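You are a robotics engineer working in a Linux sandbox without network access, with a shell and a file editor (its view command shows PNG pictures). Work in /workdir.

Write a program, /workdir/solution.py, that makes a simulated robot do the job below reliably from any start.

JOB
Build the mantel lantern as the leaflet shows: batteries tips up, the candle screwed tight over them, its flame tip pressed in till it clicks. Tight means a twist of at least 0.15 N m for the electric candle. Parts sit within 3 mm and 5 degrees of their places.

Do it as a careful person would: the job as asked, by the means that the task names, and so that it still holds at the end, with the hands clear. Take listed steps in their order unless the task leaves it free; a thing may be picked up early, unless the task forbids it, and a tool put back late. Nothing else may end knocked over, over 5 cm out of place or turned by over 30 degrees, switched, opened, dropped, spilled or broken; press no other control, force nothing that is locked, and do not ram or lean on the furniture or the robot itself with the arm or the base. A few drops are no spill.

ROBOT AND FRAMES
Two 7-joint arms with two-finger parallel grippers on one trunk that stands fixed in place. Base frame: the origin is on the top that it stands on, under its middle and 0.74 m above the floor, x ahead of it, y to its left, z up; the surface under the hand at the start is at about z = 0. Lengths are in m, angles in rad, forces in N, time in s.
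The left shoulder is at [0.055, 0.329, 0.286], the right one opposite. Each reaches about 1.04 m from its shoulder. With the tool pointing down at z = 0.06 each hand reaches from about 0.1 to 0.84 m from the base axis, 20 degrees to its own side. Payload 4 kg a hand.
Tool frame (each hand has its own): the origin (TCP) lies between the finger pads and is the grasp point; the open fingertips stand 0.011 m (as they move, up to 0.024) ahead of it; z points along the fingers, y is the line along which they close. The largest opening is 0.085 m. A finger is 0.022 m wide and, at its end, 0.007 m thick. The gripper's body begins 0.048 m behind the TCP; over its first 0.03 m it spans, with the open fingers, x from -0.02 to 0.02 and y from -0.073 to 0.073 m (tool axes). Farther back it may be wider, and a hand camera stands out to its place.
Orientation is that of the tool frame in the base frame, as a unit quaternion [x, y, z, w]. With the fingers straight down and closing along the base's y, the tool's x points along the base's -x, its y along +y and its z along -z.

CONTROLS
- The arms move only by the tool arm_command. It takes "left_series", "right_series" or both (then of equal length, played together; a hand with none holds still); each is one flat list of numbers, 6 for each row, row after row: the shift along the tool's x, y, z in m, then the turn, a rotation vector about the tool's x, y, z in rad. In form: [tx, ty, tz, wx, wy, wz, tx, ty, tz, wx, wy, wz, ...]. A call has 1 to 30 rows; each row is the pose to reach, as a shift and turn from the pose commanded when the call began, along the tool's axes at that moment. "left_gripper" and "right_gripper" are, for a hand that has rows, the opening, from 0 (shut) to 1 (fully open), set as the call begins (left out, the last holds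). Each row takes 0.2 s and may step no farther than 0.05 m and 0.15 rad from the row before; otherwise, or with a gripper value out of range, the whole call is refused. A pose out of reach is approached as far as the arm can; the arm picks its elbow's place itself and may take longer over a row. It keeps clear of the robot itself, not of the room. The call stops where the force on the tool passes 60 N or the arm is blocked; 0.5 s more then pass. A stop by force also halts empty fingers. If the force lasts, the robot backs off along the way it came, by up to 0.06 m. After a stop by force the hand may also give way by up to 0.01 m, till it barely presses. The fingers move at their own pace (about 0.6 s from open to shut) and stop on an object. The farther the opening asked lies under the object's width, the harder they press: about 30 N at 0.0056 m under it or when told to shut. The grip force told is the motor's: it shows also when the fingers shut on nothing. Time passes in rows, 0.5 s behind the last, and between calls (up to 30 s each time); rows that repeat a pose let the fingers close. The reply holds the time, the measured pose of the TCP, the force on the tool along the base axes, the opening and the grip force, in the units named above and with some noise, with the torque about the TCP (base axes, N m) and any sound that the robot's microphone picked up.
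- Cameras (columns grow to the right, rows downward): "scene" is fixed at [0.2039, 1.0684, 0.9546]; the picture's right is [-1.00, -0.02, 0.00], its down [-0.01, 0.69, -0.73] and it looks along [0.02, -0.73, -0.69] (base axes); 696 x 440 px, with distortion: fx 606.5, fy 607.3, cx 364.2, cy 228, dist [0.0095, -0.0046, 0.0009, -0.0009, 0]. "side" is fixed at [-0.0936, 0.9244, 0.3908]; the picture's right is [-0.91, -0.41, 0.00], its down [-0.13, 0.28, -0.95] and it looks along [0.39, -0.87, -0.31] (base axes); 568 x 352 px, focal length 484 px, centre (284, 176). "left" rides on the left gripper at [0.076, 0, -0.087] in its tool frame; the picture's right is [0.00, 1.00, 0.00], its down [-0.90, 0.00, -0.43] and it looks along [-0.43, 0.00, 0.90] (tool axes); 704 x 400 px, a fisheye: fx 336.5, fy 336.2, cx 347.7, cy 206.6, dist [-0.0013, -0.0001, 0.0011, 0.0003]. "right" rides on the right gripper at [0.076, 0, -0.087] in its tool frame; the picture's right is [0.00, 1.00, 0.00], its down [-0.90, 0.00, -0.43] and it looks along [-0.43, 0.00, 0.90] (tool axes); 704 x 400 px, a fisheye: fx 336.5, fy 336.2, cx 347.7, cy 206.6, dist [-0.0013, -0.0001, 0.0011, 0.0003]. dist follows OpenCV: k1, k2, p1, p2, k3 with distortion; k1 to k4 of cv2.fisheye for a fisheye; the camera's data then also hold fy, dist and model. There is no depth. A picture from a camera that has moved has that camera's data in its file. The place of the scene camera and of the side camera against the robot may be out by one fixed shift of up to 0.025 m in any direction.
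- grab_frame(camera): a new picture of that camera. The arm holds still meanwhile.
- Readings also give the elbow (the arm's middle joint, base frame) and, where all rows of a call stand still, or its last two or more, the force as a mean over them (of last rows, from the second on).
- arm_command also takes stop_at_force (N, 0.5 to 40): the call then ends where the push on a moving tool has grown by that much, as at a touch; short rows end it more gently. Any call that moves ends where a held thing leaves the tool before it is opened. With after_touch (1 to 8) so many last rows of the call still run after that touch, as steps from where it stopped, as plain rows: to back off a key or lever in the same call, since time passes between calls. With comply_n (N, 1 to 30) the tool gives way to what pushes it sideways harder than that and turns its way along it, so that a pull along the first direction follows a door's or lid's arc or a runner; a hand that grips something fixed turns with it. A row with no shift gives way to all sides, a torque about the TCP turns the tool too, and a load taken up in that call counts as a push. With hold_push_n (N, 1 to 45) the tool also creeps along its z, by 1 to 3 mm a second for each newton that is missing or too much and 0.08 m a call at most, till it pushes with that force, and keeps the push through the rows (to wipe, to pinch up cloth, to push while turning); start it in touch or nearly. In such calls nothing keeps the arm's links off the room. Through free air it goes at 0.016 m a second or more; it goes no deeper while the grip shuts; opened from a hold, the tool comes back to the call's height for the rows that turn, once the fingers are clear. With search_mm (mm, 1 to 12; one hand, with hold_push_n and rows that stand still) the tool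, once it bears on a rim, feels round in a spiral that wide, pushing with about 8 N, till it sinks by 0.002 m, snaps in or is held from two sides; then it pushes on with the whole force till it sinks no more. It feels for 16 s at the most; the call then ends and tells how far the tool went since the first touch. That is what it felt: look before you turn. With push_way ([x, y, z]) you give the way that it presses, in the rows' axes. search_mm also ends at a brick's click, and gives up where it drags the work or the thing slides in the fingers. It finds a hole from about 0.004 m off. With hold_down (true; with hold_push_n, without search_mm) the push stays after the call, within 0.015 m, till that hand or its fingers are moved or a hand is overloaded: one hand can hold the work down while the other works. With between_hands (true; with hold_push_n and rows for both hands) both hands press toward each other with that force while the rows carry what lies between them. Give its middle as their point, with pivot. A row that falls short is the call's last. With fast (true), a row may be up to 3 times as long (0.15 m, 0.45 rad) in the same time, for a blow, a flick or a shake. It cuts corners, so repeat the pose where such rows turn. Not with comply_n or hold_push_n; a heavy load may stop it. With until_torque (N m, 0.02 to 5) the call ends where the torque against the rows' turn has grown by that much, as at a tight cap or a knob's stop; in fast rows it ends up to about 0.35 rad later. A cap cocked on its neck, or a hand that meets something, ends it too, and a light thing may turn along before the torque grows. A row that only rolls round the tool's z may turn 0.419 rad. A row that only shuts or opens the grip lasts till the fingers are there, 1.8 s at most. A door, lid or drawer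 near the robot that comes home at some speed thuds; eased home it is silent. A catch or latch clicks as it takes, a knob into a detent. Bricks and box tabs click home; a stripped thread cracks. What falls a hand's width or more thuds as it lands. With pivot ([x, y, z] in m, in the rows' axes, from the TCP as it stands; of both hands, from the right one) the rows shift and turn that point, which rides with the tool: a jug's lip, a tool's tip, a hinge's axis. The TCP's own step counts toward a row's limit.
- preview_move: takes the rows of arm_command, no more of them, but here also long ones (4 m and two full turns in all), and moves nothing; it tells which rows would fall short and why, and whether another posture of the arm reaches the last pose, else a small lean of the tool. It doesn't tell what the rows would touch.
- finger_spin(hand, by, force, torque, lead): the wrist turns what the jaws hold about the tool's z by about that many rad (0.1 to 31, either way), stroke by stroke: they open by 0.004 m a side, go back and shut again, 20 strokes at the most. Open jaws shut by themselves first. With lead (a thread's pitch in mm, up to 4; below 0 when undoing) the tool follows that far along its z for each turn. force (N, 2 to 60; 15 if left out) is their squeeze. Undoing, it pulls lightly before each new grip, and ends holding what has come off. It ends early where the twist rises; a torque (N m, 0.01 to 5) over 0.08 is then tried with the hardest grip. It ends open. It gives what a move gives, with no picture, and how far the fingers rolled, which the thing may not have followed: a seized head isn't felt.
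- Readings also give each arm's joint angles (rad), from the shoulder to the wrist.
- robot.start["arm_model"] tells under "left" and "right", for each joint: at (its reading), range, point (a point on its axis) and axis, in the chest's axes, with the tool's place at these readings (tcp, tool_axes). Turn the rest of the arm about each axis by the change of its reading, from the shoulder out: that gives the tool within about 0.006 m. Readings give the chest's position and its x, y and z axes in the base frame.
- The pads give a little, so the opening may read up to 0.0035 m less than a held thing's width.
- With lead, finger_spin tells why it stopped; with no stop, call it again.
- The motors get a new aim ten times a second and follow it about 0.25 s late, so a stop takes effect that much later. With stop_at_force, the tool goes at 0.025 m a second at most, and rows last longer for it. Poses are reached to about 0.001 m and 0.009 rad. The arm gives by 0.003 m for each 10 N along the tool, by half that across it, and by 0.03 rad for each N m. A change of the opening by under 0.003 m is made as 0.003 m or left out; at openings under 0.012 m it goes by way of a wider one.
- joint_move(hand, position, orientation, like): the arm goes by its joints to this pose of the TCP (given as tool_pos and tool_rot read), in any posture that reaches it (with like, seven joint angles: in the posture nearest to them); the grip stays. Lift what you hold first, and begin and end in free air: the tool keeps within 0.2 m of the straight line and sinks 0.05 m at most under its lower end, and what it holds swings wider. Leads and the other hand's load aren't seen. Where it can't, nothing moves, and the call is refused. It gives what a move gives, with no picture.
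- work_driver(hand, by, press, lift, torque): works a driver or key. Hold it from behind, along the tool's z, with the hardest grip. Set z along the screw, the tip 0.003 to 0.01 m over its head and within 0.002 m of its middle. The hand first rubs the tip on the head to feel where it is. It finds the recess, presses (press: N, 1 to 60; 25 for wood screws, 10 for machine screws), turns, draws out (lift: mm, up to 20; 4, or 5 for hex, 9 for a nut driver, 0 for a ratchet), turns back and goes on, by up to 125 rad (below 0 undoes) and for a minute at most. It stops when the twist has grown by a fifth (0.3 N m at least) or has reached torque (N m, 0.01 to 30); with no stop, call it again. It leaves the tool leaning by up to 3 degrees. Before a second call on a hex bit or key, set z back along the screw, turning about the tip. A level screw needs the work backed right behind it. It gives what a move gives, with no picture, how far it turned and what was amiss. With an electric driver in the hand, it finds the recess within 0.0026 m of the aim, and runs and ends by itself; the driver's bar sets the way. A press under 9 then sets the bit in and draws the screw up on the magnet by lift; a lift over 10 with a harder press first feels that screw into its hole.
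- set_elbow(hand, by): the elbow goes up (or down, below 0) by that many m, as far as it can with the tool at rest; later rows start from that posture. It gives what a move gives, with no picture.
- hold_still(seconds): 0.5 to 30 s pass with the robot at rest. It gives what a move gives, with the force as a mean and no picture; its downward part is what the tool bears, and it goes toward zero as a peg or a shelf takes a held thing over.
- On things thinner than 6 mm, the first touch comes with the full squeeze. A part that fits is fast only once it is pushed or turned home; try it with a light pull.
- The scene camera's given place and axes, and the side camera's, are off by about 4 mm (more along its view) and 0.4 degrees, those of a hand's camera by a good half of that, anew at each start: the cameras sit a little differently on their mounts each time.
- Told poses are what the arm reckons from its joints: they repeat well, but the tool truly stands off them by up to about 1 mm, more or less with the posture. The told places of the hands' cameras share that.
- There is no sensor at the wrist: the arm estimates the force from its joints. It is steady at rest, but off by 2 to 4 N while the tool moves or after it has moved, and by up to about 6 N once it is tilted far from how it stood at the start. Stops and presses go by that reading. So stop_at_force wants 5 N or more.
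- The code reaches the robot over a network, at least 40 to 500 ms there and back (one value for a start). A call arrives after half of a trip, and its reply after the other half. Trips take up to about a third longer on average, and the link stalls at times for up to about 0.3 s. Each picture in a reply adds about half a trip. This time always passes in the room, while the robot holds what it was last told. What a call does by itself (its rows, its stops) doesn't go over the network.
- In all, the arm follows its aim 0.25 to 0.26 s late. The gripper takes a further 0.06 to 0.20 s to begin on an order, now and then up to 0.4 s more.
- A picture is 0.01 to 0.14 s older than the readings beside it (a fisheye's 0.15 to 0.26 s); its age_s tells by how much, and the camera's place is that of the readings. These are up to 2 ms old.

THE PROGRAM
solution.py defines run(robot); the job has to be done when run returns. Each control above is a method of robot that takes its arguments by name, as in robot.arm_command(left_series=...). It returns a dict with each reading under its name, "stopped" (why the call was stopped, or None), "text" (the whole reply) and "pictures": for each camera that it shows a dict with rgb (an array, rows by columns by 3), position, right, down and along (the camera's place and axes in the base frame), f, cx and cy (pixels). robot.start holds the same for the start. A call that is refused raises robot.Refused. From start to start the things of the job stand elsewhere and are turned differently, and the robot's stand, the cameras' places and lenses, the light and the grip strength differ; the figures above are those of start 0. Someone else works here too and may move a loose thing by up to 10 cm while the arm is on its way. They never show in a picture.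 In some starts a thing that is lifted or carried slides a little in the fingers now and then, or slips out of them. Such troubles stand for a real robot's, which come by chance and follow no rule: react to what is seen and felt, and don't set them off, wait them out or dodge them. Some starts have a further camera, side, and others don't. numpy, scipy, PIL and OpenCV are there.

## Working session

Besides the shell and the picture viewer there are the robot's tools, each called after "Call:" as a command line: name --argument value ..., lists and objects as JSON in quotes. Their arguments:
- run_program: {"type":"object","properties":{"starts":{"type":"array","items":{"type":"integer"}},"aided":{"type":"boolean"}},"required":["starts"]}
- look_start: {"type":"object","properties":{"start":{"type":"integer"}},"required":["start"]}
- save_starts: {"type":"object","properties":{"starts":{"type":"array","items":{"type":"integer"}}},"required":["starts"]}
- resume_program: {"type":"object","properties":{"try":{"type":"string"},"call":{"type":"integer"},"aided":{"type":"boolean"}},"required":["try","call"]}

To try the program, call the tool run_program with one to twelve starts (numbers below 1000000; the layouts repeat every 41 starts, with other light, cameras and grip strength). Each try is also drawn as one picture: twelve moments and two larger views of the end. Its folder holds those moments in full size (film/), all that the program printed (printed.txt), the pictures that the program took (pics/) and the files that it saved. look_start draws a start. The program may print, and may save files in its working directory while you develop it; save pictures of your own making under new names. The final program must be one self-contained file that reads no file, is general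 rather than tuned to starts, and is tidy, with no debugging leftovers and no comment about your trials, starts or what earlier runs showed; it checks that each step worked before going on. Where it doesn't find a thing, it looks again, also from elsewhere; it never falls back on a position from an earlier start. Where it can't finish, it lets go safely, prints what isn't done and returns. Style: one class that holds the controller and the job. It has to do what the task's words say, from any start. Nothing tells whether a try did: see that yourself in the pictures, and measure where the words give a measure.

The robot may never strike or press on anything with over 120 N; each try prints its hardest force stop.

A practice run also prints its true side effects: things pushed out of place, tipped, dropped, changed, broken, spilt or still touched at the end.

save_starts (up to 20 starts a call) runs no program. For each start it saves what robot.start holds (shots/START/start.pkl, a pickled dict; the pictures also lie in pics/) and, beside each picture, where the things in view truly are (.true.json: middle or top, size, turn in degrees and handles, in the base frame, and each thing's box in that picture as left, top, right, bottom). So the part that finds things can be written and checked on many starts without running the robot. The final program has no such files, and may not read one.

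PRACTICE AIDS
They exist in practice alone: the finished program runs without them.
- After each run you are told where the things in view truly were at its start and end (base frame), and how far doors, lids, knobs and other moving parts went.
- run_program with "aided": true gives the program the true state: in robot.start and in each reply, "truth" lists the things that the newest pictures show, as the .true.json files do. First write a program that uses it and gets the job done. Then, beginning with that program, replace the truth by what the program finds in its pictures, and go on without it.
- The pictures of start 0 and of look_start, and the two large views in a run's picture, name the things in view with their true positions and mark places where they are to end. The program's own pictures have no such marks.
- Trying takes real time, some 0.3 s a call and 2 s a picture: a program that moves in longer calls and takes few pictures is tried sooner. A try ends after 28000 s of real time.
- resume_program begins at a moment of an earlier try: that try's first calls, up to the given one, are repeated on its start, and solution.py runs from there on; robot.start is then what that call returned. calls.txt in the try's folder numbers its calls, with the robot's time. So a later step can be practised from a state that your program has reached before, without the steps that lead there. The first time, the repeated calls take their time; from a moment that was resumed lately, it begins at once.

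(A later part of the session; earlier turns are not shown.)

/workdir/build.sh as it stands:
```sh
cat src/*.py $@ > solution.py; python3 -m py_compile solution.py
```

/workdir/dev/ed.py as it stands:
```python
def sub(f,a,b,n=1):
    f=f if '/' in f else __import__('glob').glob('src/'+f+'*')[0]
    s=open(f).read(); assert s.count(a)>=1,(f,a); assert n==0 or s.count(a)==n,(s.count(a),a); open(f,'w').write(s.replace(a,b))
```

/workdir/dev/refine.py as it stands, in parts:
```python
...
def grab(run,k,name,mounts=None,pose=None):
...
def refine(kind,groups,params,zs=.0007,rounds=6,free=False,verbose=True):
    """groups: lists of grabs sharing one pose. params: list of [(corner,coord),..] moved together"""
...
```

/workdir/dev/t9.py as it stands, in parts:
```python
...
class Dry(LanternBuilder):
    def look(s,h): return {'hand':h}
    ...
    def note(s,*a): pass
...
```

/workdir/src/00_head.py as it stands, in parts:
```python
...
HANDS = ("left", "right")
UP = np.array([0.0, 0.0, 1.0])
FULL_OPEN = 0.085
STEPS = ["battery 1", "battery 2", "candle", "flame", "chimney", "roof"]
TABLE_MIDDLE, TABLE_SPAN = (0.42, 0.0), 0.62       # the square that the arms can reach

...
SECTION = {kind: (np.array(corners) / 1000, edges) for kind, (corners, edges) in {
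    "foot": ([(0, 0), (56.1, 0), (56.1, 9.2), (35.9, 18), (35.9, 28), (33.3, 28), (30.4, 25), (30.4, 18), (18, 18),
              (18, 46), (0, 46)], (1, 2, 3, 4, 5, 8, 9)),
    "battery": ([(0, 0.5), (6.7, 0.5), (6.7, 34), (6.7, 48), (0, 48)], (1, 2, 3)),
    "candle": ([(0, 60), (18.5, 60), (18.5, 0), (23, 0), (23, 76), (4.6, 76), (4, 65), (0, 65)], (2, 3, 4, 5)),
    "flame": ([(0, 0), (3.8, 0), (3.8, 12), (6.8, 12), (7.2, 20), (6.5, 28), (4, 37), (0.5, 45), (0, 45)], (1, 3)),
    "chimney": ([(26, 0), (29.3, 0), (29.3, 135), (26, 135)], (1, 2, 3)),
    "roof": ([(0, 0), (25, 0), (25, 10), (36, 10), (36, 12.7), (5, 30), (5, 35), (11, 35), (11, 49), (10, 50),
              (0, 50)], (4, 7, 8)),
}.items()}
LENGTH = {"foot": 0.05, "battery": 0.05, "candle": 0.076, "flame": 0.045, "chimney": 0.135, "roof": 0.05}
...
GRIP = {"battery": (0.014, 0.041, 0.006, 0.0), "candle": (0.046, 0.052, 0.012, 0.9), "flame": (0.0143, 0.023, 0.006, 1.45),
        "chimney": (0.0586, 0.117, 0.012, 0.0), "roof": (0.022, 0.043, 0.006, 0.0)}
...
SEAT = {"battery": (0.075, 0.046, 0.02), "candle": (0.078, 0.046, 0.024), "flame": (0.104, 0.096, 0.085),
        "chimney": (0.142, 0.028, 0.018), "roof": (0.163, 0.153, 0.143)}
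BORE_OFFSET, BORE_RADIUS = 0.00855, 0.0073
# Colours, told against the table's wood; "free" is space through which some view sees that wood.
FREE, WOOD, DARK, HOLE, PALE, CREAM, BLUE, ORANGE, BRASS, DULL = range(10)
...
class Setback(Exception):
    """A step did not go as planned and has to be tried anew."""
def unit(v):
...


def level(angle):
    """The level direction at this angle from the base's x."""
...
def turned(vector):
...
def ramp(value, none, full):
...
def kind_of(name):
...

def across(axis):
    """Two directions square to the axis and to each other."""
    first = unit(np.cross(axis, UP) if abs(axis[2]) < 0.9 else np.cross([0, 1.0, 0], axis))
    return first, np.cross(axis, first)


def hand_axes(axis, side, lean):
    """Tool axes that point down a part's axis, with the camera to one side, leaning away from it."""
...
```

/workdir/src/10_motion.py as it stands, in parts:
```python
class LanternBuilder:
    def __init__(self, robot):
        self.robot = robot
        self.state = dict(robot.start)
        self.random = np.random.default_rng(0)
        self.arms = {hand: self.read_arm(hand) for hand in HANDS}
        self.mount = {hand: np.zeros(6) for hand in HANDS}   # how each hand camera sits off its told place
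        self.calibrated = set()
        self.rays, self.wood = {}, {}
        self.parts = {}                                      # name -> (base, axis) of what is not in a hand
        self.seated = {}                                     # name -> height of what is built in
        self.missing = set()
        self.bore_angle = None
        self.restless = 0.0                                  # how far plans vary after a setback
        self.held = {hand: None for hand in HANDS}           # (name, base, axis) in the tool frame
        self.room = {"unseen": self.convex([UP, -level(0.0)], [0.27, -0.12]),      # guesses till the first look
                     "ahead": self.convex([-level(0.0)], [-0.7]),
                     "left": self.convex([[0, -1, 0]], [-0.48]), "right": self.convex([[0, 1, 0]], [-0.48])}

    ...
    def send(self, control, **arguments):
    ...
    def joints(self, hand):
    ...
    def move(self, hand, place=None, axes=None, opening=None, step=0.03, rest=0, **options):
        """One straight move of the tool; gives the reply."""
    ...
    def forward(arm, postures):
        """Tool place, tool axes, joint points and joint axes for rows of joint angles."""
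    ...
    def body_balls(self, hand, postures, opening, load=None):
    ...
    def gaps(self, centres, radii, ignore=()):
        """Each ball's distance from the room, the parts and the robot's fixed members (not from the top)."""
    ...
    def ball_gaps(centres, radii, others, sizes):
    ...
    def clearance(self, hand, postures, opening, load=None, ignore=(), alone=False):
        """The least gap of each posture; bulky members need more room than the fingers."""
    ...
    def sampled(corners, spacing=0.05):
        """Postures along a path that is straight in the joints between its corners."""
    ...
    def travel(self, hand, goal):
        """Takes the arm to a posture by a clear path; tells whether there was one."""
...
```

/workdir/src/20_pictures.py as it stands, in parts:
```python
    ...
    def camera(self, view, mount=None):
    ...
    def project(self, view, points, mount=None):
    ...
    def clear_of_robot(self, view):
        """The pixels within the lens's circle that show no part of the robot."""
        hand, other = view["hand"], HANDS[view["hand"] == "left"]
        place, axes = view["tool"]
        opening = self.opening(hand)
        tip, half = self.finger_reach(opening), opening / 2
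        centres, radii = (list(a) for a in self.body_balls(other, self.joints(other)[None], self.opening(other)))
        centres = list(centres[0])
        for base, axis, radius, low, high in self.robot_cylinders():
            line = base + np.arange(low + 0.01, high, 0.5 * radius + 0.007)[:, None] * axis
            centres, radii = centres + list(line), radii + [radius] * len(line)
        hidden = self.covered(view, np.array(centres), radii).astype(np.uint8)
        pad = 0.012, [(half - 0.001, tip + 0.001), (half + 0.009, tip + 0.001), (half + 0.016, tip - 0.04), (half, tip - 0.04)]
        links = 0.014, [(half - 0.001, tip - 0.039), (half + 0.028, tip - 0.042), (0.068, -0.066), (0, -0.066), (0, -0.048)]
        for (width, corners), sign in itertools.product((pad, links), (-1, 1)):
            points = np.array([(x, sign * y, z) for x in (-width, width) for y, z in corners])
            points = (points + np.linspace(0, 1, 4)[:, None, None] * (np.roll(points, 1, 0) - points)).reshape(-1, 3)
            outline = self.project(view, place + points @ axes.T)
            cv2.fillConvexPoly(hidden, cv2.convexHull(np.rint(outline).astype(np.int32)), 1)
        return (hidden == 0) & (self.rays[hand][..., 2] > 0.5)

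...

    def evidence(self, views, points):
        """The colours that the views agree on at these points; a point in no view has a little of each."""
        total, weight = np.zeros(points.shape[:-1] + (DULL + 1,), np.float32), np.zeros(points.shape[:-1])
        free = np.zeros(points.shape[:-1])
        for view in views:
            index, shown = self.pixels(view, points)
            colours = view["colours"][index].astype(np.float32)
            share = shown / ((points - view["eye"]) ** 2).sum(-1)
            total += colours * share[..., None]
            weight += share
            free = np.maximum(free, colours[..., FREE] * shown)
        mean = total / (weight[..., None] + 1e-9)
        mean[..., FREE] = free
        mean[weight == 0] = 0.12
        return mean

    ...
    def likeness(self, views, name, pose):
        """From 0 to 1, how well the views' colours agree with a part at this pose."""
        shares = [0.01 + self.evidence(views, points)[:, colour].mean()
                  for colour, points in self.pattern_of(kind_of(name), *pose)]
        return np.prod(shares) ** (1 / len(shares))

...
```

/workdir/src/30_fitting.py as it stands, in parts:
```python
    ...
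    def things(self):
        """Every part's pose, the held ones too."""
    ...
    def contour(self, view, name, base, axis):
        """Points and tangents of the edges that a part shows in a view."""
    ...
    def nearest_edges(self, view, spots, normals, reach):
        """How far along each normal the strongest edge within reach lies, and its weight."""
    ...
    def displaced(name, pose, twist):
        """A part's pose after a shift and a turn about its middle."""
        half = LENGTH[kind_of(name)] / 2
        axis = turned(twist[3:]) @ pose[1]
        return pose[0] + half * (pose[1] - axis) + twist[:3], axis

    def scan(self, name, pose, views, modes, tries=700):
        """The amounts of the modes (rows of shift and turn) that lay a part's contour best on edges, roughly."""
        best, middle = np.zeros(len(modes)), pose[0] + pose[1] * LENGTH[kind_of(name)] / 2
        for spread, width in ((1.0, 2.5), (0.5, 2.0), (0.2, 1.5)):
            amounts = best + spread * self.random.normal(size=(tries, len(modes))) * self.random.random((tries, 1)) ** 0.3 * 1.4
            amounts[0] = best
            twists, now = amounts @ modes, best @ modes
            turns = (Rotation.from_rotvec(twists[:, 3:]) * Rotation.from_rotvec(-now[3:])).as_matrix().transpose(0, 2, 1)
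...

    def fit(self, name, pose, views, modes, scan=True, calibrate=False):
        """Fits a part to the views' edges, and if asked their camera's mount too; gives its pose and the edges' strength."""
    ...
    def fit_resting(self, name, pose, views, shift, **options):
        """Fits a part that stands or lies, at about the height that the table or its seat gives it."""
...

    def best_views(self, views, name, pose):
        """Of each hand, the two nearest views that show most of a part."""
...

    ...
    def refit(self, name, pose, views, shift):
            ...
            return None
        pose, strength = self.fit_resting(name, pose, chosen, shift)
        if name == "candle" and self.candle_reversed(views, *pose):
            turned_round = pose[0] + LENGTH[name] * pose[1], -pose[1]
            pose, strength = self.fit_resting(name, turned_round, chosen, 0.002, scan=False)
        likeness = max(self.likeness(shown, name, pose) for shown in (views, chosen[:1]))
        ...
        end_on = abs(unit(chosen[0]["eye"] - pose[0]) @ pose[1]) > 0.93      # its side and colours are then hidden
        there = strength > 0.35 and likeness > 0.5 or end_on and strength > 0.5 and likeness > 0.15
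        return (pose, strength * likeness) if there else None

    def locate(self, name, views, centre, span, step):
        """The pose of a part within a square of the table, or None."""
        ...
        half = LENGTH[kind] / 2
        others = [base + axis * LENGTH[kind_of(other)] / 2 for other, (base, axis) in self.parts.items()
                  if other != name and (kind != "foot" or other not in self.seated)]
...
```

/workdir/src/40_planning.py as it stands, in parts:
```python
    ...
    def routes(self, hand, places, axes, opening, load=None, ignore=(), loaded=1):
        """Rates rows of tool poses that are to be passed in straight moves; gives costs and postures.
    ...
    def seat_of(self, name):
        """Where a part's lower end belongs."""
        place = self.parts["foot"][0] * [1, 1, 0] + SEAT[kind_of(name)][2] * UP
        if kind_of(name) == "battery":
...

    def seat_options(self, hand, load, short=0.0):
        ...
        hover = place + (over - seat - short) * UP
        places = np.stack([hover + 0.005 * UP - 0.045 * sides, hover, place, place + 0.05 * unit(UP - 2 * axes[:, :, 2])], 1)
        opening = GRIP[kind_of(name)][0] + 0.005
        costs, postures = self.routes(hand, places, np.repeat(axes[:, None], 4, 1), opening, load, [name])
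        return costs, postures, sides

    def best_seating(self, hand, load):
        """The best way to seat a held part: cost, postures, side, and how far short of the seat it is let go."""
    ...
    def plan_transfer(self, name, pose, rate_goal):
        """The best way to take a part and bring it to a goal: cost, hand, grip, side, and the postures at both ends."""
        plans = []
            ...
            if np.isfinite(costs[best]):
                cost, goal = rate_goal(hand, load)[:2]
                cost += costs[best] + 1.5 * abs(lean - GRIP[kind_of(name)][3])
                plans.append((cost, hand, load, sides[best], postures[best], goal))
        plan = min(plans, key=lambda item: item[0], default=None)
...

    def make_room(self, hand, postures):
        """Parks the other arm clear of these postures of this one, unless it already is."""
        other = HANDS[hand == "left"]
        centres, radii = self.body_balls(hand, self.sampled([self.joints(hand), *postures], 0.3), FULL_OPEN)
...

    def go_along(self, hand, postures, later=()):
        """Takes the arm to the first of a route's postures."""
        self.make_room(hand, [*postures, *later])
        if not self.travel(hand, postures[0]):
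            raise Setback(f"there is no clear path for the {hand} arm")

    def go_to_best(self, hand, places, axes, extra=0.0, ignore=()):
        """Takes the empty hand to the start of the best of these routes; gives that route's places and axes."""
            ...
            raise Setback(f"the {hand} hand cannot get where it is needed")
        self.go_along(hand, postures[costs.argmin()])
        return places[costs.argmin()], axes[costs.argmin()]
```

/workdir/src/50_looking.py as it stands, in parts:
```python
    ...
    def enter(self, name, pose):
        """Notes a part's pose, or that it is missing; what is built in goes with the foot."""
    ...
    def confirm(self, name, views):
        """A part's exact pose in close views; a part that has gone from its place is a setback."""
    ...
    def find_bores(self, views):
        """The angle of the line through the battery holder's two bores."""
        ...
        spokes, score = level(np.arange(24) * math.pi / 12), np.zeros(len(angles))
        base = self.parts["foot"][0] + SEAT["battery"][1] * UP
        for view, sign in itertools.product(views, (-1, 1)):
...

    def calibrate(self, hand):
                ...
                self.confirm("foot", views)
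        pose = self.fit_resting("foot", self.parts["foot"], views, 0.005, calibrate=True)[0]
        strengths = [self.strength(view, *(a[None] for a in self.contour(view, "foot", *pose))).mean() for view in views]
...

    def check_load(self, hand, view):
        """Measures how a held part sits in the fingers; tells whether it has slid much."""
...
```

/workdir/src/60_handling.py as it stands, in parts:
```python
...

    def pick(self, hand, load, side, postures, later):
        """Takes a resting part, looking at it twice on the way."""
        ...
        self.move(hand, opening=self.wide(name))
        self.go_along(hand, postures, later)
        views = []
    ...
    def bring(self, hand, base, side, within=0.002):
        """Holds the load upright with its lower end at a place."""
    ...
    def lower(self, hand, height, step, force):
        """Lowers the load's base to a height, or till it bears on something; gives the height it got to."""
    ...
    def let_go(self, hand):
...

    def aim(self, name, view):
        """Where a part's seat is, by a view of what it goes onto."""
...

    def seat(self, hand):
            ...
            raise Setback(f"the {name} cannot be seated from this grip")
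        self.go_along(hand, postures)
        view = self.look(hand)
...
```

View /workdir/v/a.png

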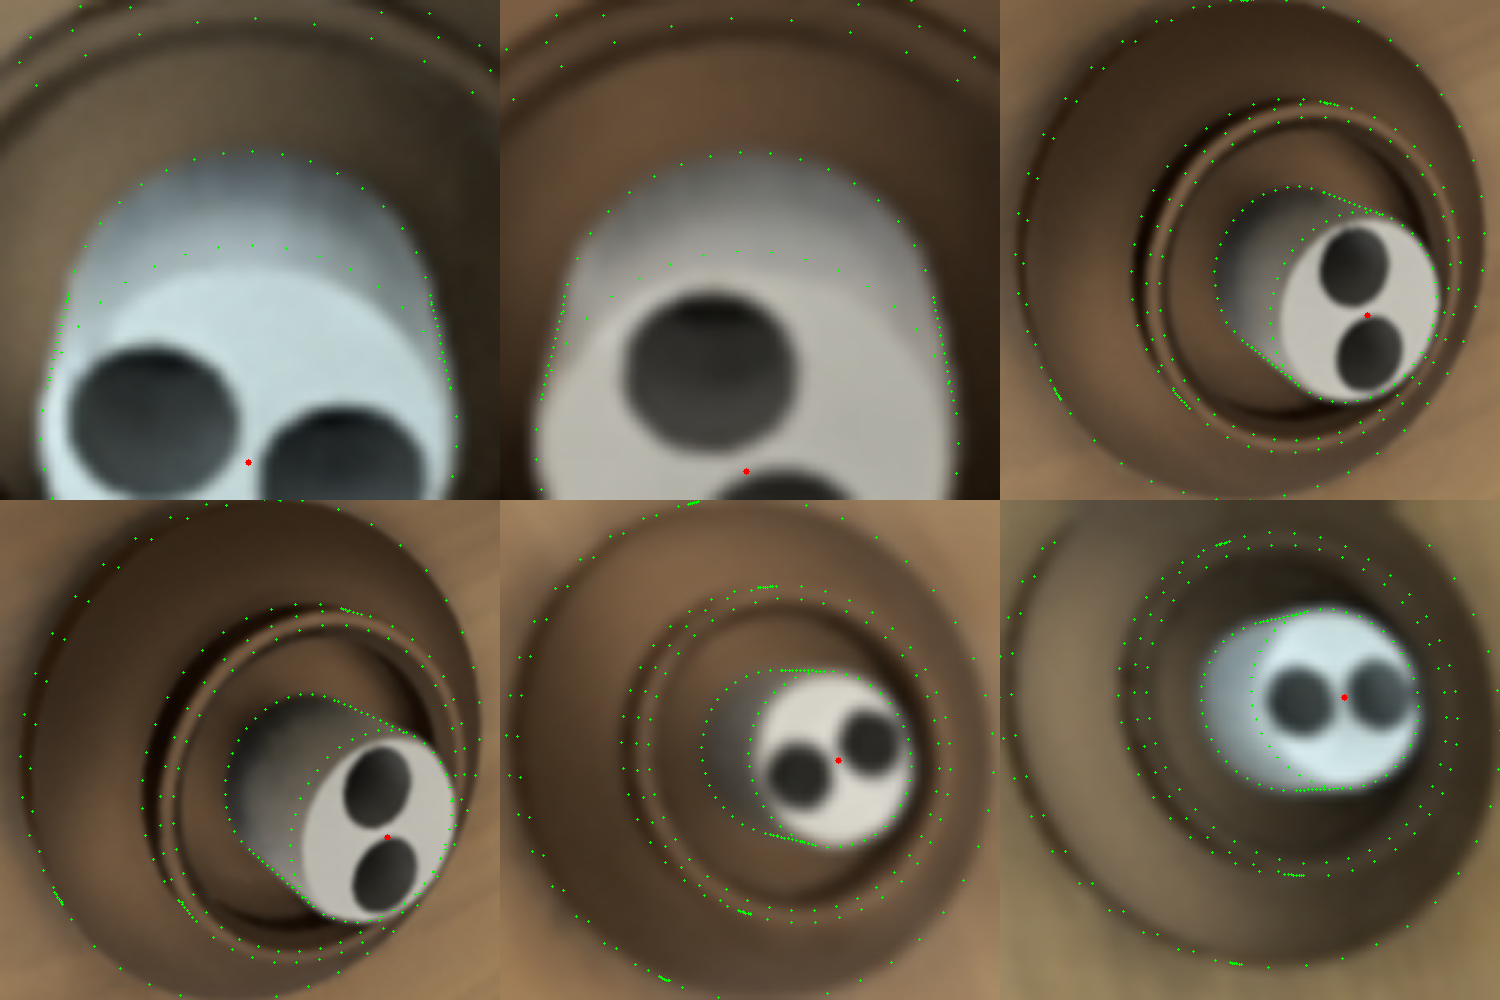

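```bash
cd /workdir && python3 - <<'E'
import sys; sys.path.insert(0,'dev')
from ed import sub
sub('00','(18, 46), (0, 46)], (1, 2, 3, 4, 5, 8, 9))','(18, 46), (16.7, 49.5), (0, 49.5)], (1, 2, 3, 4, 5, 8, 10))')
sub('00','"battery": (0.075, 0.046, 0.02), "candle": (0.078, 0.046, 0.024)','"battery": (0.075, 0.0495, 0.02), "candle": (0.078, 0.0495, 0.024)')
sub('00','(0.018, 0, 0.046)]','(0.018, 0, 0.05)]')
sub('00','(DULL, [(0.016, 0.044)])','(DULL, [(0.016, 0.047)])')
E
./build.sh; cat > dev/u4.py <<'E'
from refine import *
M={'left':np.array([ 0.0001,-0.0001,0.0002,-0.003,0.0051,0.0024]),'right':np.array([0.0018,-0.0012,-0.0032,-0.0075,-0.0026,-0.0017])}
F=[[grab('017',k,'foot',M,(np.array([.448,-.0125,0]),UP)) for k in (7,8,9,10,11,12,13,14,15,16,17,18,19,24,25)]]
refine('foot',F,[[(1,0),(2,0)],[(2,1)],[(3,0),(4,0)],[(3,1)],[(4,1),(5,1)],[(5,0)],[(8,0),(9,0)],[(10,0)],[(10,1),(11,1)],[(7,1),(8,1)]])
F=[[grab('017',k,'roof',M) for k in (7,8,9,10,11,12,13,14,15,16,17,18,19,24,25,29,33,34)]]
refine('roof',F,[[(3,0),(4,0)],[(4,1)],[(7,0),(8,0)],[(7,1),(6,1)],[(8,1)]])
F=[[grab('017',k,'flame',M,(np.array([.629,-.0206,.007]),np.array([0,-1.,0]))) for k in (38,39,22,23,24,25)]]
refine('flame',F,[[(1,0),(2,0)],[(1,1),(0,1)],[(2,1),(3,1)],[(3,0)],[(4,0)],[(5,0)],[(6,0)],[(7,0)]])
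F=[[grab('017',k,'candle',M) for k in (27,28)]]
refine('candle',F,[[(3,0),(4,0)],[(4,1),(5,1)],[(5,0)]])
E
python3 dev/u4.py; sed -i 's/\.046\*UP/.0495*UP/' dev/u1.py;  python3 dev/u1.py
```

```text
foot median miss 0.193
   [(1, 0), (2, 0)] 56.1 -> 56.07 +- 0.08
   [(2, 1)] 9.2 -> 9.37 +- 0.24
   [(3, 0), (4, 0)] 35.9 -> 35.76 +- 0.05
   [(3, 1)] 18.0 -> 17.81 +- 0.29
   [(4, 1), (5, 1)] 28.0 -> 28.1 +- 0.21
   [(5, 0)] 33.3 -> 33.27 +- 0.05
   [(8, 0), (9, 0)] 18.0 -> 18.09 +- 0.03
   [(10, 0)] 16.7 -> 17.13 +- 0.03
   [(10, 1), (11, 1)] 49.5 -> 48.46 +- 0.2
   [(7, 1), (8, 1)] 18.0 -> 18.48 +- 0.29
view dz [ 0.3  0.2  0.3 -0.  -0.4  0.   0.2  0.2 -0.  -0.5 -0.2  0.1 -0.2 -0.4 -0.1]
roof median miss 0.235
   [(3, 0), (4, 0)] 36.0 -> 35.86 +- 0.07
   [(4, 1)] 12.7 -> 11.72 +- 0.39
   [(7, 0), (8, 0)] 11.0 -> 10.4 +- 0.05
   [(7, 1), (6, 1)] 35.0 -> 33.23 +- 0.37
   [(8, 1)] 49.0 -> 48.93 +- 0.35
view dz [-0.5 -0.6 -0.3  0.1 -0.  -0.4 -0.4  0.1 -0.2 -0.1 -0.2 -0.  -0.1 -0.1  0.2  0.5  0.2  0.6]
flame median miss 0.213
   [(1, 0), (2, 0)] 3.8 -> 3.76 +- 0.05
   [(1, 1), (0, 1)] 0.0 -> 0.54 +- 0.51
   [(2, 1), (3, 1)] 12.0 -> 11.87 +- 0.51
   [(3, 0)] 6.8 -> 6.78 +- 0.09
   [(4, 0)] 7.2 -> 7.4 +- 0.1
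   [(5, 0)] 6.5 -> 6.58 +- 0.15
   [(6, 0)] 4.0 -> 4.01 +- 0.21
   [(7, 0)] 0.5 -> 0.27 +- 0.33
view dz [-0.   0.4  0.1 -0.1 -0.9 -0.9]
candle median miss 0.188
   [(3, 0), (4, 0)] 23.0 -> 22.57 +- 0.14
   [(4, 1), (5, 1)] 76.0 -> 73.96 +- 0.56
   [(5, 0)] 4.6 -> 3.99 +- 0.05
view dz [-0.5 -0.8]
left [ 0.      0.0003  0.0002 -0.0019  0.0053  0.0024] (array([ 0.4481, -0.0119,  0.    ]), array([0., 0., 1.]))
right [ 0.0017 -0.0009 -0.0032 -0.0065 -0.0022 -0.0014] (array([ 0.4477, -0.0128, -0.0001]), array([0., 0., 1.]))
mid [-0.1739  0.18    7.3247] half 8.658885908932405 81.35472825945742
mid [0.3755 0.1254 7.2006] half 8.456905518061156 81.45812685318946
mid [ 0.1102 -0.1825  7.3261] half 8.704771432704241 81.56443300588936
mid [0.1608 0.14   7.3254] half 8.74504027253954 81.10634290370444
mid [ 0.4573 -0.2775  7.1315] half 8.45003060696811 80.9827235895755
mid [-0.231  -0.338   7.2342] half 8.603701539120692 81.10234421563077
(array([ 0.4473, -0.0128, -0.0004]), array([0., 0., 1.])) 1.422443340375379 [ 0.4461 -0.0213  0.02  ]
foot (array([ 0.4477, -0.0126, -0.0007]), array([0., 0., 1.])) 0.6660526
(array([ 0.4469, -0.0202,  0.0445]), array([0.0118, 0.0091, 0.9999])) 0.6171564
((array([ 0.5523, -0.0315, -0.    ]), array([0., 0., 1.])), np.float32(0.7203576)) [ 0.5524 -0.0314 -0.0003]
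((array([ 0.5522, -0.0313, -0.    ]), array([0., 0., 1.])), np.float32(0.74648684)) [ 0.5523 -0.0312 -0.0003]
((array([ 0.7584, -0.0633, -0.    ]), array([0., 0., 1.])), np.float32(0.7602784)) [ 0.7591 -0.0627 -0.0012]
((array([ 0.7581, -0.0639, -0.    ]), array([0., 0., 1.])), np.float32(0.7647904)) [ 0.7587 -0.0634 -0.0009]
load battery 1 [-0.0007  0.0002 -0.0002] [0.0079 0.0006 0.    ] 0.6989876 0.70156425
load battery 2 [-0.0017  0.0002 -0.0002] [ 0.0144  0.0016 -0.0037] 0.7535663 0.7536149
```

```bash
cd /workdir
python3 - <<'E'
import sys; sys.path.insert(0,'dev')
from ed import sub
sub('00','(18, 46), (16.7, 49.5), (0, 49.5)]','(18, 46), (17.05, 48.8), (0, 48.8)]')
sub('00','(56.1, 9.2), (35.9, 18), (35.9, 28)','(56.1, 9.4), (35.8, 18), (35.8, 28)')
sub('00','''(36, 10), (36, 12.7), (5, 30), (5, 35), (11, 35), (11, 49), (10, 50),
              (0, 50)], (4, 7, 8))''','''(35.9, 10), (35.9, 12), (5, 30), (5, 33.5), (10.5, 33.5), (10.5, 49),
              (0, 49)], (4, 7, 8))''')
sub('00','BORE_OFFSET, BORE_RADIUS = 0.00855, 0.0073','BORE_OFFSET, BORE_RADIUS, BORE_TOP = 0.0086, 0.0073, 0.0488')
sub('50','SEAT["battery"][1] * UP','BORE_TOP * UP')
sub('00','''def across(axis):''','''def other_than(hand):
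    return HANDS[hand == "left"]


def across(axis):''')
sub('10','other = HANDS[hand == "left"]','other = other_than(hand)')
sub('20','HANDS[view["hand"] == "left"]','other_than(view["hand"])')
sub('50','HANDS[hand == "left"]','other_than(hand)',0)
sub('10','self.seated = {}                                     # name -> height of what is built in','self.seated = []                                     # the parts that are built in')
# evidence: neutral value for unseen points
sub('20','''    def evidence(self, views, points):''','''    def evidence(self, views, points, unseen=0.12):''')
sub('20','mean[weight == 0] = 0.12','mean[weight == 0] = unseen')
sub('20','self.evidence(views, points)[:, colour].mean()','self.evidence(views, points, 0.5)[:, colour].mean()')
s=open('src/30_fitting.py').read()
a=s.index('    def fit(self, name'); b=s.index('    def best_views')
s=s[:a]+'''    def fit(self, items, views, scan=(), calibrate=False):
        """Fits parts (name, pose, modes) to the views' edges, and if asked their camera's mount too.

        Each view may be off by a shift of its own.  Gives each part's pose and the strength of its edges."""
        hand, ends = views[0]["hand"], np.cumsum([0] + [len(modes) for _, _, modes in items] + [6] + [3] * len(views))
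        shares = [slice(*pair) for pair in zip(ends, ends[1:])]
        of_parts, of_mount, of_views = shares[:len(items)], shares[len(items)], shares[len(items) + 1:]
        mount, mount_spread = self.mount[hand].copy(), calibrate * np.array([0.003] * 3 + [0.005] * 3)
        view_spread = [0.0001 if calibrate else 0.001 if view["hand"] in self.calibrated else 0.003 for view in views]
        view_spread = np.array(view_spread) * (len(views) > 1)
        amounts = np.zeros(ends[-1])
        for (name, pose, modes), own in zip(items, of_parts):
            if name in scan:
                amounts[own] = self.scan(name, pose, views, modes)
        for reach in (6, 4, 3, 2, 1.5, 1.5, 1)[0 if calibrate else 2:]:
            rows, misses, weights = [np.zeros((0, len(amounts)))], [[]], [[]]
            strengths = [[np.zeros(1)] for _ in items]
            for (i, (name, pose, modes)), (k, view) in itertools.product(enumerate(items), enumerate(views)):
                base, axis = self.displaced(name, pose, amounts[of_parts[i]] @ modes)
                points, tangents = self.contour(view, name, base + view_spread[k] * amounts[of_views[k]], axis)
                if len(points) < 8:
                    continue
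                spots, normals = self.normals(view, points, tangents)
                gain = 1e4 * np.stack([((self.project(view, points + 1e-4 * way) - spots) * normals).sum(1)
                                       for way in np.eye(3)], 1)
                eye, axes = self.camera(view)
                row = np.zeros((len(points), len(amounts)))
                row[:, of_parts[i]] = np.hstack([gain, np.cross(points - middle_of(name, (base, axis)), gain)]) @ modes.T
                row[:, of_mount] = -np.hstack([gain @ axes, np.cross(points - eye, gain) @ axes]) * mount_spread
                row[:, of_views[k]] = gain * view_spread[k]
                miss, weight = self.nearest_edges(view, spots, normals, reach)
                rows, misses, weights = rows + [row], misses + [miss], weights + [weight]
                strengths[i].append(self.strength(view, points[None], tangents[None])[0])
            rows, misses, weights = np.vstack(rows), np.concatenate(misses), np.concatenate(weights)
            change = np.zeros(len(amounts))
            for _ in range(6):
                weighted = rows.T * (2 * weights / (1 + ((misses - rows @ change) / max(0.4, reach / 3)) ** 2))
                change = np.linalg.solve(weighted @ rows + np.eye(len(amounts)), weighted @ misses - amounts)
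            amounts += change
            self.mount[hand] = mount + mount_spread * amounts[of_mount]
        return [(self.displaced(name, pose, amounts[own] @ modes), np.concatenate(strength).mean())
                for (name, pose, modes), own, strength in zip(items, of_parts, strengths)]

    def resting(self, name, pose, shift):
        """What to fit for a part that stands or lies: it keeps about the height that the table or the lantern gives it."""
        kind, (base, axis) = kind_of(name), pose
        lying = abs(axis[2]) < 0.7
        height = SECTION[kind][0][:, 0].max() if lying else LENGTH[kind] * (axis[2] < 0)
        modes = np.diag([shift, shift, 0.0004 if kind == "foot" else 0.0001, 0, 0, 0.15])[[0, 1, 2, 5][:3 + lying]]
        return name, (pose if base[2] > height + 0.01 else (np.r_[base[:2], height], axis)), modes

'''+s[b:]
open('src/30_fitting.py','w').write(s)
sub('00','''def other_than(hand):''','''def middle_of(name, pose):
    return pose[0] + pose[1] * LENGTH[kind_of(name)] / 2


def other_than(hand):''')
sub('30','pose[0] + pose[1] * LENGTH[kind_of(name)] / 2\n        for spread','middle_of(name, pose)\n        for spread')
sub('30','self.fit_resting(name, pose, chosen, shift)','self.fit([self.resting(name, pose, shift)], chosen, [name])[0]')
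sub('30','self.fit_resting(name, turned_round, chosen, 0.002, scan=False)','self.fit([self.resting(name, turned_round, 0.002)], chosen)[0]')
sub('30','''        there = strength > 0.35 and likeness > 0.5 or end_on and strength > 0.5 and likeness > 0.15
''','''        there = strength > 0.35 and likeness > 0.5 or strength > 0.5 and likeness > (0.15 if end_on else 0.35)
''')
sub('30','''        others = [base + axis * LENGTH[kind_of(other)] / 2 for other, (base, axis) in self.parts.items()''','''        others = [middle_of(other, pose) for other, pose in self.parts.items()''')
sub('50','self.fit_resting("foot", self.parts["foot"], views, 0.005, calibrate=True)[0]','self.fit([self.resting("foot", self.parts["foot"], 0.005)], views, ["foot"], calibrate=True)[0][0]')
s=open('src/50_looking.py').read()
a=s.index('    def check_load')
s=s[:a]+'''    def in_fingers(self, hand, shift, turn):
        """What to fit for a held part: it may have slid along the pads and turned between them."""
        name, (place, axes) = self.held[hand][0], self.pose(hand)
        pose = self.things()[name]
        lever, tipping = middle_of(name, pose) - place - 0.015 * axes[:, 2], np.cross(axes[:, 1], pose[1])
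        return name, pose, np.array([np.r_[shift * axes[:, 0], 0, 0, 0], np.r_[shift * axes[:, 2], 0, 0, 0],
                                     turn * np.r_[np.cross(axes[:, 1], lever), axes[:, 1]], np.r_[0.0005 * axes[:, 1], 0, 0, 0],
                                     0.012 * np.r_[np.cross(tipping, lever), tipping]])

    def look_twice(self, hand):
        """The lantern through the other hand's camera and this one's; it has to stand where it did."""
        views = [self.look(other_than(hand)), self.look(hand)]
        self.confirm("foot", views)
        return views

    def measure(self, hand):
        """Fits the held part and what it goes onto in the same two views; gives the place of its seat."""
        name, views = self.held[hand][0], self.look_twice(hand)
        below = BELOW[kind_of(name)]
        target, before = self.resting(below, self.parts[below], 0.0015), self.things()[name]
        firm = self.fit([target, self.in_fingers(hand, 0.001, 0.02)], views)
        slid = self.fit([target, self.in_fingers(hand, 0.005, 0.1)], views, [name])
        (under, _), ((base, axis), strength) = slid if slid[1][1] > firm[1][1] + 0.02 else firm
        self.note("measure", name, (base - before[0]) @ self.pose(hand)[1], axis - before[1], firm[1][1], slid[1][1], under[0], firm[0][1])
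        place, axes = self.pose(hand)
        self.held[hand] = name, (base - place) @ axes, axis @ axes
        self.enter(below, under)
        if kind_of(name) == "battery":
            self.bore_angle = self.find_bores(views)
            self.note("bores", math.degrees(self.bore_angle))
        if np.linalg.norm(base - before[0]) > 0.008 or axis @ before[1] < 0.99:
            raise Setback(f"the {name} slid in the fingers")
        return self.seat_of(name)

    def inspect(self, hand, name):
        """Measures a part on the lantern; gives its height and whether it stands upright over its seat."""
        views = self.look_twice(hand)
        foot, modes = self.resting("foot", self.parts["foot"], 0.0015), np.diag([0.001, 0.001, 0.002, 0.02, 0.02, 0])[:5]
        near = self.fit([foot, (name, self.parts[name], modes)], views)
        far = self.fit([foot, (name, self.parts[name], 3 * modes)], views, [name])
        (under, _), ((base, axis), strength) = far if far[1][1] > near[1][1] + 0.02 else near
        self.enter("foot", under)
        base = base - under[0][2] * UP
        self.note("inspect", name, base - self.seat_of(name), axis, near[1][1], far[1][1])
        self.enter(name, (base, axis) if strength > 0.35 else None)
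        if name in self.missing:
            raise Setback(f"the {name} is not on the lantern")
        return base[2], np.linalg.norm((base - self.seat_of(name))[:2]) < 0.003 and axis[2] > 0.997
'''
open('src/50_looking.py','w').write(s)
sub('50','''        half = LENGTH[kind_of(name)] / 2
        pose = fitted[0] if fitted else self.locate(name, views[-1:], before[0] + half * before[1], 0.13, 0.002)
        self.enter(name, pose)
        if pose is None or np.linalg.norm(pose[0] + half * pose[1] - before[0] - half * before[1]) > 0.012 or pose[1] @ before[1] < 0.96:
''','''        middle = middle_of(name, before)
        pose = fitted[0] if fitted else self.locate(name, views, middle, 0.13, 0.002)
        self.enter(name, pose)
        if pose is None or np.linalg.norm(middle_of(name, pose) - middle) > 0.012 or pose[1] @ before[1] < 0.96:
''')
sub('00','BORE_OFFSET, BORE','BELOW = {"battery": "foot", "candle": "foot", "flame": "candle", "chimney": "foot", "roof": "chimney"}\nBORE_OFFSET, BORE')
sub('40','place = self.parts["foot"][0] * [1, 1, 0]','place = self.parts[BELOW[kind_of(name)]][0] * [1, 1, 0]')
sub('40','''        places = np.stack([hover + 0.005 * UP - 0.045 * sides, hover, place, place + 0.05 * unit(UP - 2 * axes[:, :, 2])], 1)
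        opening = GRIP[kind_of(name)][0] + 0.005
        costs, postures = self.routes(hand, places, np.repeat(axes[:, None], 4, 1), opening, load, [name])''','''        places = np.stack([hover + 0.02 * UP, hover, place, place + 0.05 * unit(UP - 2 * axes[:, :, 2])], 1)
        opening = GRIP[kind_of(name)][0] + 0.005
        costs, postures = self.routes(hand, places, np.repeat(axes[:, None], 4, 1), opening, load, [name])''')
s=open('src/40_planning.py').read()
a=s.index('    def make_room'); b=s.index('    def go_along')
s=s[:a]+'''    def gap_between(self, hand, postures, others):
        """How far each of the other arm's postures keeps from this arm on its way through its own."""
        centres, radii = self.body_balls(hand, self.sampled([self.joints(hand), *postures], 0.3), FULL_OPEN)
        own, sizes = self.body_balls(other_than(hand), others, self.opening(other_than(hand)))
        return np.min([self.ball_gaps(own, sizes, row, radii).min(1) for row in centres], axis=0)

    def make_room(self, hand, postures):
        """Parks the other arm clear of these postures of this one, unless it already is."""
        other = other_than(hand)
        now = self.joints(other)
        parks = np.array([now] + [[turn, lift, 0, bend, 0, math.pi - lift - bend, np.clip(now[6], -2, 2)]
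                                  for turn in np.arange(-1.5, 1.6, 0.25) for lift in (-0.4, -0.1, 0.2) for bend in (1.3, 1.6, 1.9)])
        height = self.forward(self.arms[other], parks)[0][:, 2]
        cost = (4 * ramp(self.gap_between(hand, postures, parks), 0.13, -0.1) + ramp(height, 0.3, 0.1)
                + 0.08 * np.abs(parks - now).sum(1))
        cost[1:] += 0.15 + np.where(self.clearance(other, parks[1:], self.opening(other)) > 0.025, 0, np.inf)
        for k in np.argsort(cost)[:8]:
            if k == 0 or self.travel(other, parks[k]):
                break

    def watch_poses(self, focus):
        """Tool places and axes from which a hand's camera has a point in the upper middle or at a side of its picture."""
        angle, rise, far = (a.ravel() for a in np.meshgrid(np.radians(np.arange(0, 360, 15)), (0.4, 0.62, 0.85), (0.23, 0.3, 0.4)))
        toward = -np.cos(rise)[:, None] * level(angle) - np.sin(rise)[:, None] * UP
        down = unit(toward * toward[:, 2:] - UP)
        axes = []
        for ray in unit([(-0.25, 0, 1), (-0.2, 0.75, 1), (-0.2, -0.75, 1)]):
            own = unit(UP - ray * ray[2]) * (1 if ray[1] else -1)
            axes.append(np.stack([toward, down, np.cross(toward, down)], -1) @ np.array([ray, own, np.cross(ray, own)]))
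        axes = np.concatenate(axes)
        return np.tile(focus - far[:, None] * toward, (3, 1)) - axes @ CAMERA_AT, axes

    def post_watcher(self, hand, postures, height):
        """Places the other hand so that it sees the lantern, up to a height, from the side of this hand's work."""
        other, foot = other_than(hand), self.parts["foot"][0] * [1, 1, 0]
        if self.opening(other) > 0.03:
            self.move(other, opening=0)
        places, axes = self.watch_poses(foot + 0.6 * height * UP)
        costs, posts = self.routes(other, places[:, None], axes[:, None], 0)
        costs, posts = costs[np.isfinite(costs)], posts[np.isfinite(costs), 0]
        places, axes = self.forward(self.arms[other], posts)[:2]
        eyes = places + axes @ CAMERA_AT
        rays = eyes[:, None] - foot - np.linspace(0.02, height, 4)[:, None] * UP
        points = eyes[:, None, None] - rays[:, :, None] * np.linspace(0, 0.85, 12)[:, None]
        centres, radii = self.body_balls(hand, np.array(postures[1:2]), self.opening(hand))
        free = np.minimum(self.gaps(points, 0, ["foot", *self.seated]), self.ball_gaps(points, 0, centres[0], radii))
        way, closing = eyes - foot, self.forward(self.arms[hand], np.array(postures[1:2]))[1][0, :, 1]
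        gap = self.gap_between(hand, postures, posts)
        costs += (6 * ramp(free.min(2), 0.02, -0.005).mean(1) + 2.5 * (1 - (unit(way * [1, 1, 0]) @ closing) ** 2)
                  + 4 * np.linalg.norm(way, axis=1) + unit(way)[:, 2] + 4 * ramp(gap, 0.12, 0) ** 2 + np.where(gap > 0.04, 0, 20)
                  + self.random.random(len(costs)) * self.restless)
        for k in np.argsort(costs)[:10]:
            if self.travel(other, posts[k]):
                return self.note("watcher", other, way[k], costs[k], gap[k], unit(way[k] * [1, 1, 0]) @ closing)
        raise Setback(f"the {other} hand cannot get a view of the lantern")

'''+s[b:]
open('src/40_planning.py','w').write(s)
sub('40','''    def go_along(self, hand, postures, later=()):
        """Takes the arm to the first of a route's postures."""
        self.make_room(hand, [*postures, *later])
''','''    def go_along(self, hand, postures, watched=0.0):
        """Takes the arm to the first of a route's postures; the other one makes room, or watches up to a height."""
        if watched:
            self.post_watcher(hand, postures, watched)
        else:
            self.make_room(hand, postures)
''')
sub('40','extra=0.0, ignore=()):','extra=0.0, ignore=(), watched=0.0):')
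sub('40','self.go_along(hand, postures[costs.argmin()])','self.go_along(hand, postures[costs.argmin()], watched)')
sub('00','FULL_OPEN = 0.085\n','FULL_OPEN = 0.085\nCAMERA_AT = np.array([0.076, 0.0, -0.087])         # in the tool frame\n')
sub('40','''                cost, goal = rate_goal(hand, load)[:2]
                cost += costs[best] + 1.5 * abs(lean - GRIP[kind_of(name)][3])
                plans.append((cost, hand, load, sides[best], postures[best], goal))''','''                cost = costs[best] + rate_goal(hand, load)[0] + 1.5 * abs(lean - GRIP[kind_of(name)][3])
                plans.append((cost, hand, load, sides[best], postures[best]))''')
sub('40','side, and the postures at both ends','side and the postures of taking it')
sub('60','postures, later):','postures):')
sub('60','self.go_along(hand, postures, later)','self.go_along(hand, postures)')
s=open('src/60_handling.py').read()
a=s.index('    def aim(')
s=s[:a]+'''    def insert(self, hand, side, short):
        """Lines the held part up with its seat by sight and lowers it into it, or to that much short of it."""
        name = self.held[hand][0]
        over, entry, depth = SEAT[kind_of(name)]
        for tried in range(9):
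            seat = self.measure(hand)
            base = self.things()[name][0]
            self.bring(hand, np.r_[seat[:2], base[2]], side, within=0.0003)
            if base[2] > entry + 0.009:
                blocked = self.lower(hand, entry + 0.004, 0.004, 7) > entry + 0.007
                if blocked:
                    self.move(hand, self.pose(hand)[0] + 0.004 * UP)
            elif np.linalg.norm((seat - base)[:2]) < 0.0015:
                goal = depth + short - 0.002 * (not short)
                height = self.lower(hand, max(entry - 0.007, goal), 0.0012, 7)
                if goal + 0.001 < height < entry - 0.004:
                    height = self.lower(hand, goal, 0.003, 9 + 2 * tried)
                if height < depth + short + 0.002:
                    return
                self.move(hand, self.pose(hand)[0] + (entry + 0.004 - height) * UP, step=0.005)
        raise Setback(f"the {name} did not go into its seat")

    def seat(self, hand):
        """Puts the held part into its seat, lets it go and checks that it is there."""
        name = self.held[hand][0]
        over, _, depth = SEAT[kind_of(name)]
        cost, postures, side, short = self.best_seating(hand, self.held[hand])
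        if not np.isfinite(cost):
            raise Setback(f"the {name} cannot be seated from this grip")
        self.go_along(hand, postures, over + 0.03)
        self.insert(hand, side, short)
        self.let_go(hand)
        self.parts[name] = self.seat_of(name) + (short if name == "flame" else 0) * UP, UP
        height, upright = self.inspect(hand, name)
        self.seated.append(name)

    def above(self, name, heights, opening, rolls):
        """Takes an empty hand, pointing down, above a built-in part; gives the hand and its axes."""
        place = self.parts[name][0] * [1, 1, 0]
        stops = [(height, 0) for height in heights] + [(heights[-1], roll) for roll in rolls]
        first = hand_axes(UP, level(np.radians(np.arange(0, 360, 15))), np.zeros(24))
        places = np.tile([place + height * UP for height, _ in stops], (24, 1, 1))
        axes = np.stack([first @ turned(roll * UP) for _, roll in stops], 1)
        costs = {hand: self.routes(hand, places, axes, opening, ignore=self.seated)[0].min() for hand in HANDS}
        hand = min(costs, key=costs.get)
        self.move(hand, opening=opening)
        return hand, self.go_to_best(hand, places, axes, ignore=self.seated, watched=heights[-1])[1][0]

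    def tighten(self):
        """Screws the candle down till the twist rises."""
        hand, axes = self.above("candle", (0.16, 0.095), 0.066, (1.5, 3.0, 4.5))
        self.inspect(hand, "candle")
        place = self.parts["candle"][0] * [1, 1, 0]
        self.reach(hand, place + 0.13 * UP, axes, within=0.0006)
        self.move(hand, place + 0.095 * UP, axes, step=0.005, stop_at_force=7)
        self.note(self.joints(hand))
        for _ in range(3):
            reply = self.send("finger_spin", hand=hand, by=15, force=15, torque=0.3, lead=2)
            self.note(reply["text"][-80:], self.pose(hand)[0], self.joints(hand)[6], {k: v for k, v in reply.items() if not k.startswith(("left", "right", "text", "chest"))})
            if "twist" in (reply["stopped"] or ""):
                break
        self.move(hand, self.pose(hand)[0] + 0.06 * UP)
        self.parts["candle"] = place + 0.02 * UP, UP
        self.inspect(hand, "candle")

    def press_flame(self):
        hand, axes = self.above("flame", (0.2, 0.15), 0.0, ())
        self.inspect(hand, "flame")
        place = self.parts["flame"][0] * [1, 1, 0] + 0.0035 * axes[:, 1]
        self.reach(hand, place + 0.17 * UP, axes, within=0.0006)
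        for force in (6, 20, 35):
            reply = self.move(hand, place + 0.145 * UP, axes, step=0.0012, stop_at_force=force)
            self.note(self.pose(hand)[0], self.state[hand + "_force"], {k: v for k, v in reply.items() if not k.startswith(("left", "right", "text", "chest"))})
        self.move(hand, self.pose(hand)[0] + 0.04 * UP)
        self.inspect(hand, "flame")
'''
open('src/60_handling.py','w').write(s)
E
./build.sh; cat dev/t9.py; cat dev/t7.py
```

```text
from mock import *
import solution
from solution import *
# dry run with a blind mock: pictures and fits are replaced by the truth
class Dry(LanternBuilder):
    def look(s,h): return {'hand':h}
    def confirm(s,n,v): return s.parts[n]
    def find_bores(s,v): return s.bore_angle
    def check_load(s,h,v): return False
    def fit(s,n,p,*a,**k): return p,1
    def note(s,*a): pass
    def opening(s,h): return max(s.state[h+'_grip_width'],s.w)
    w=0
    def pick(s,h,load,*a): s.w=GRIP[kind_of(load[0])][0]; super().pick(h,load,*a)
    def let_go(s,h): s.w=0; super().let_go(h)
solution.LanternBuilder=Dry
Mock.finger_spin=lambda s,**k:{'stopped':'twist','text':''}
for i in map(int,sys.argv[1:]):
    b=true_world(i); t=time.time(); n=0
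    try:
        for n in STEPS:
            b.install(n)
            if n=='candle': b.tighten()
            if n=='flame': b.press_flame()
        print(i,'ok',len(b.robot.log),'t%.0f'%(time.time()-t))
    except Setback as e: print(i,n,e)
from mock import *
from solution import *
for i in (map(int,sys.argv[1:]) if sys.argv[1:] else range(30)):
    b=true_world(i); o='%2d '%i; t=time.time()
    for n in('battery 1','battery 2','candle','flame','chimney','roof'):
        if n not in b.parts: o+=n[:2]+' ?|'; continue
        poses=[b.parts[n]]
        if n=='flame': poses.append((poses[0][0]+.045*poses[0][1],-poses[0][1]))
        for pose in poses:
            b.parts[n]=pose
            p=b.plan_transfer(n,pose,b.best_seating)
            if p: o+='%s %s%3.0f %.1f|'%(n[:2],p[1][0],np.degrees(np.arctan2(p[2][2][0],-p[2][2][2])),p[0])
            else: o+='%s %s|'%(n[:2],'NOSEAT' if b.plan_transfer(n,pose,lambda h,l:(0,0)) else 'NOPICK')
        b.parts[n]=(b.seat_of(n)-(n=='candle')*.004*UP,UP)
    print(o,'t%.0f'%(time.time()-t),flush=True)
```

Call:
run_program --starts '[4]'

```text
start 4: the program ran to its end; ended at 396 s after 216 calls; force stops 0; side effects: none; picture: runs/018_start4/film.png
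truly, at the start (base frame, m): lantern foot middle [0.448, -0.013, 0.025], turned -99.0 degrees; battery middle [0.76, -0.063, 0.025], turned 175.0 degrees; battery middle [0.553, -0.031, 0.025], turned -61.0 degrees; frosted glass chimney middle [0.061, 0.168, 0.068], turned 24.0 degrees; lantern roof middle [0.284, 0.025, 0.025], turned -122.0 degrees; electric candle middle [0.574, 0.276, 0.023], turned -103.0 degrees; flame tip middle [0.629, -0.043, 0.007], turned -4.0 degrees; leaflet middle [0.52, -0.277, 0.133], turned 164.0 degrees; parts block middle [0.635, 0.06, 0.009], turned -180.0 degrees
truly, at the end (base frame, m): lantern foot middle [0.448, -0.012, 0.025], turned -103.0 degrees; battery middle [0.447, -0.021, 0.045], turned -86.0 degrees; battery middle [0.451, -0.004, 0.045], turned -85.0 degrees; frosted glass chimney middle [0.061, 0.168, 0.068], turned 24.0 degrees; lantern roof middle [0.284, 0.025, 0.025], turned -122.0 degrees; electric candle middle [0.448, -0.012, 0.058], turned 59.0 degrees; flame tip middle [0.621, -0.111, 0.007], turned -8.0 degrees; parts block middle [0.635, 0.06, 0.009], turned -180.0 degrees; leaflet middle [0.52, -0.277, 0.133], turned 164.0 degrees
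Setback: the right hand did not get to its pose
Setback: the flame is not where it was
Not done: the flame is not where it was
```

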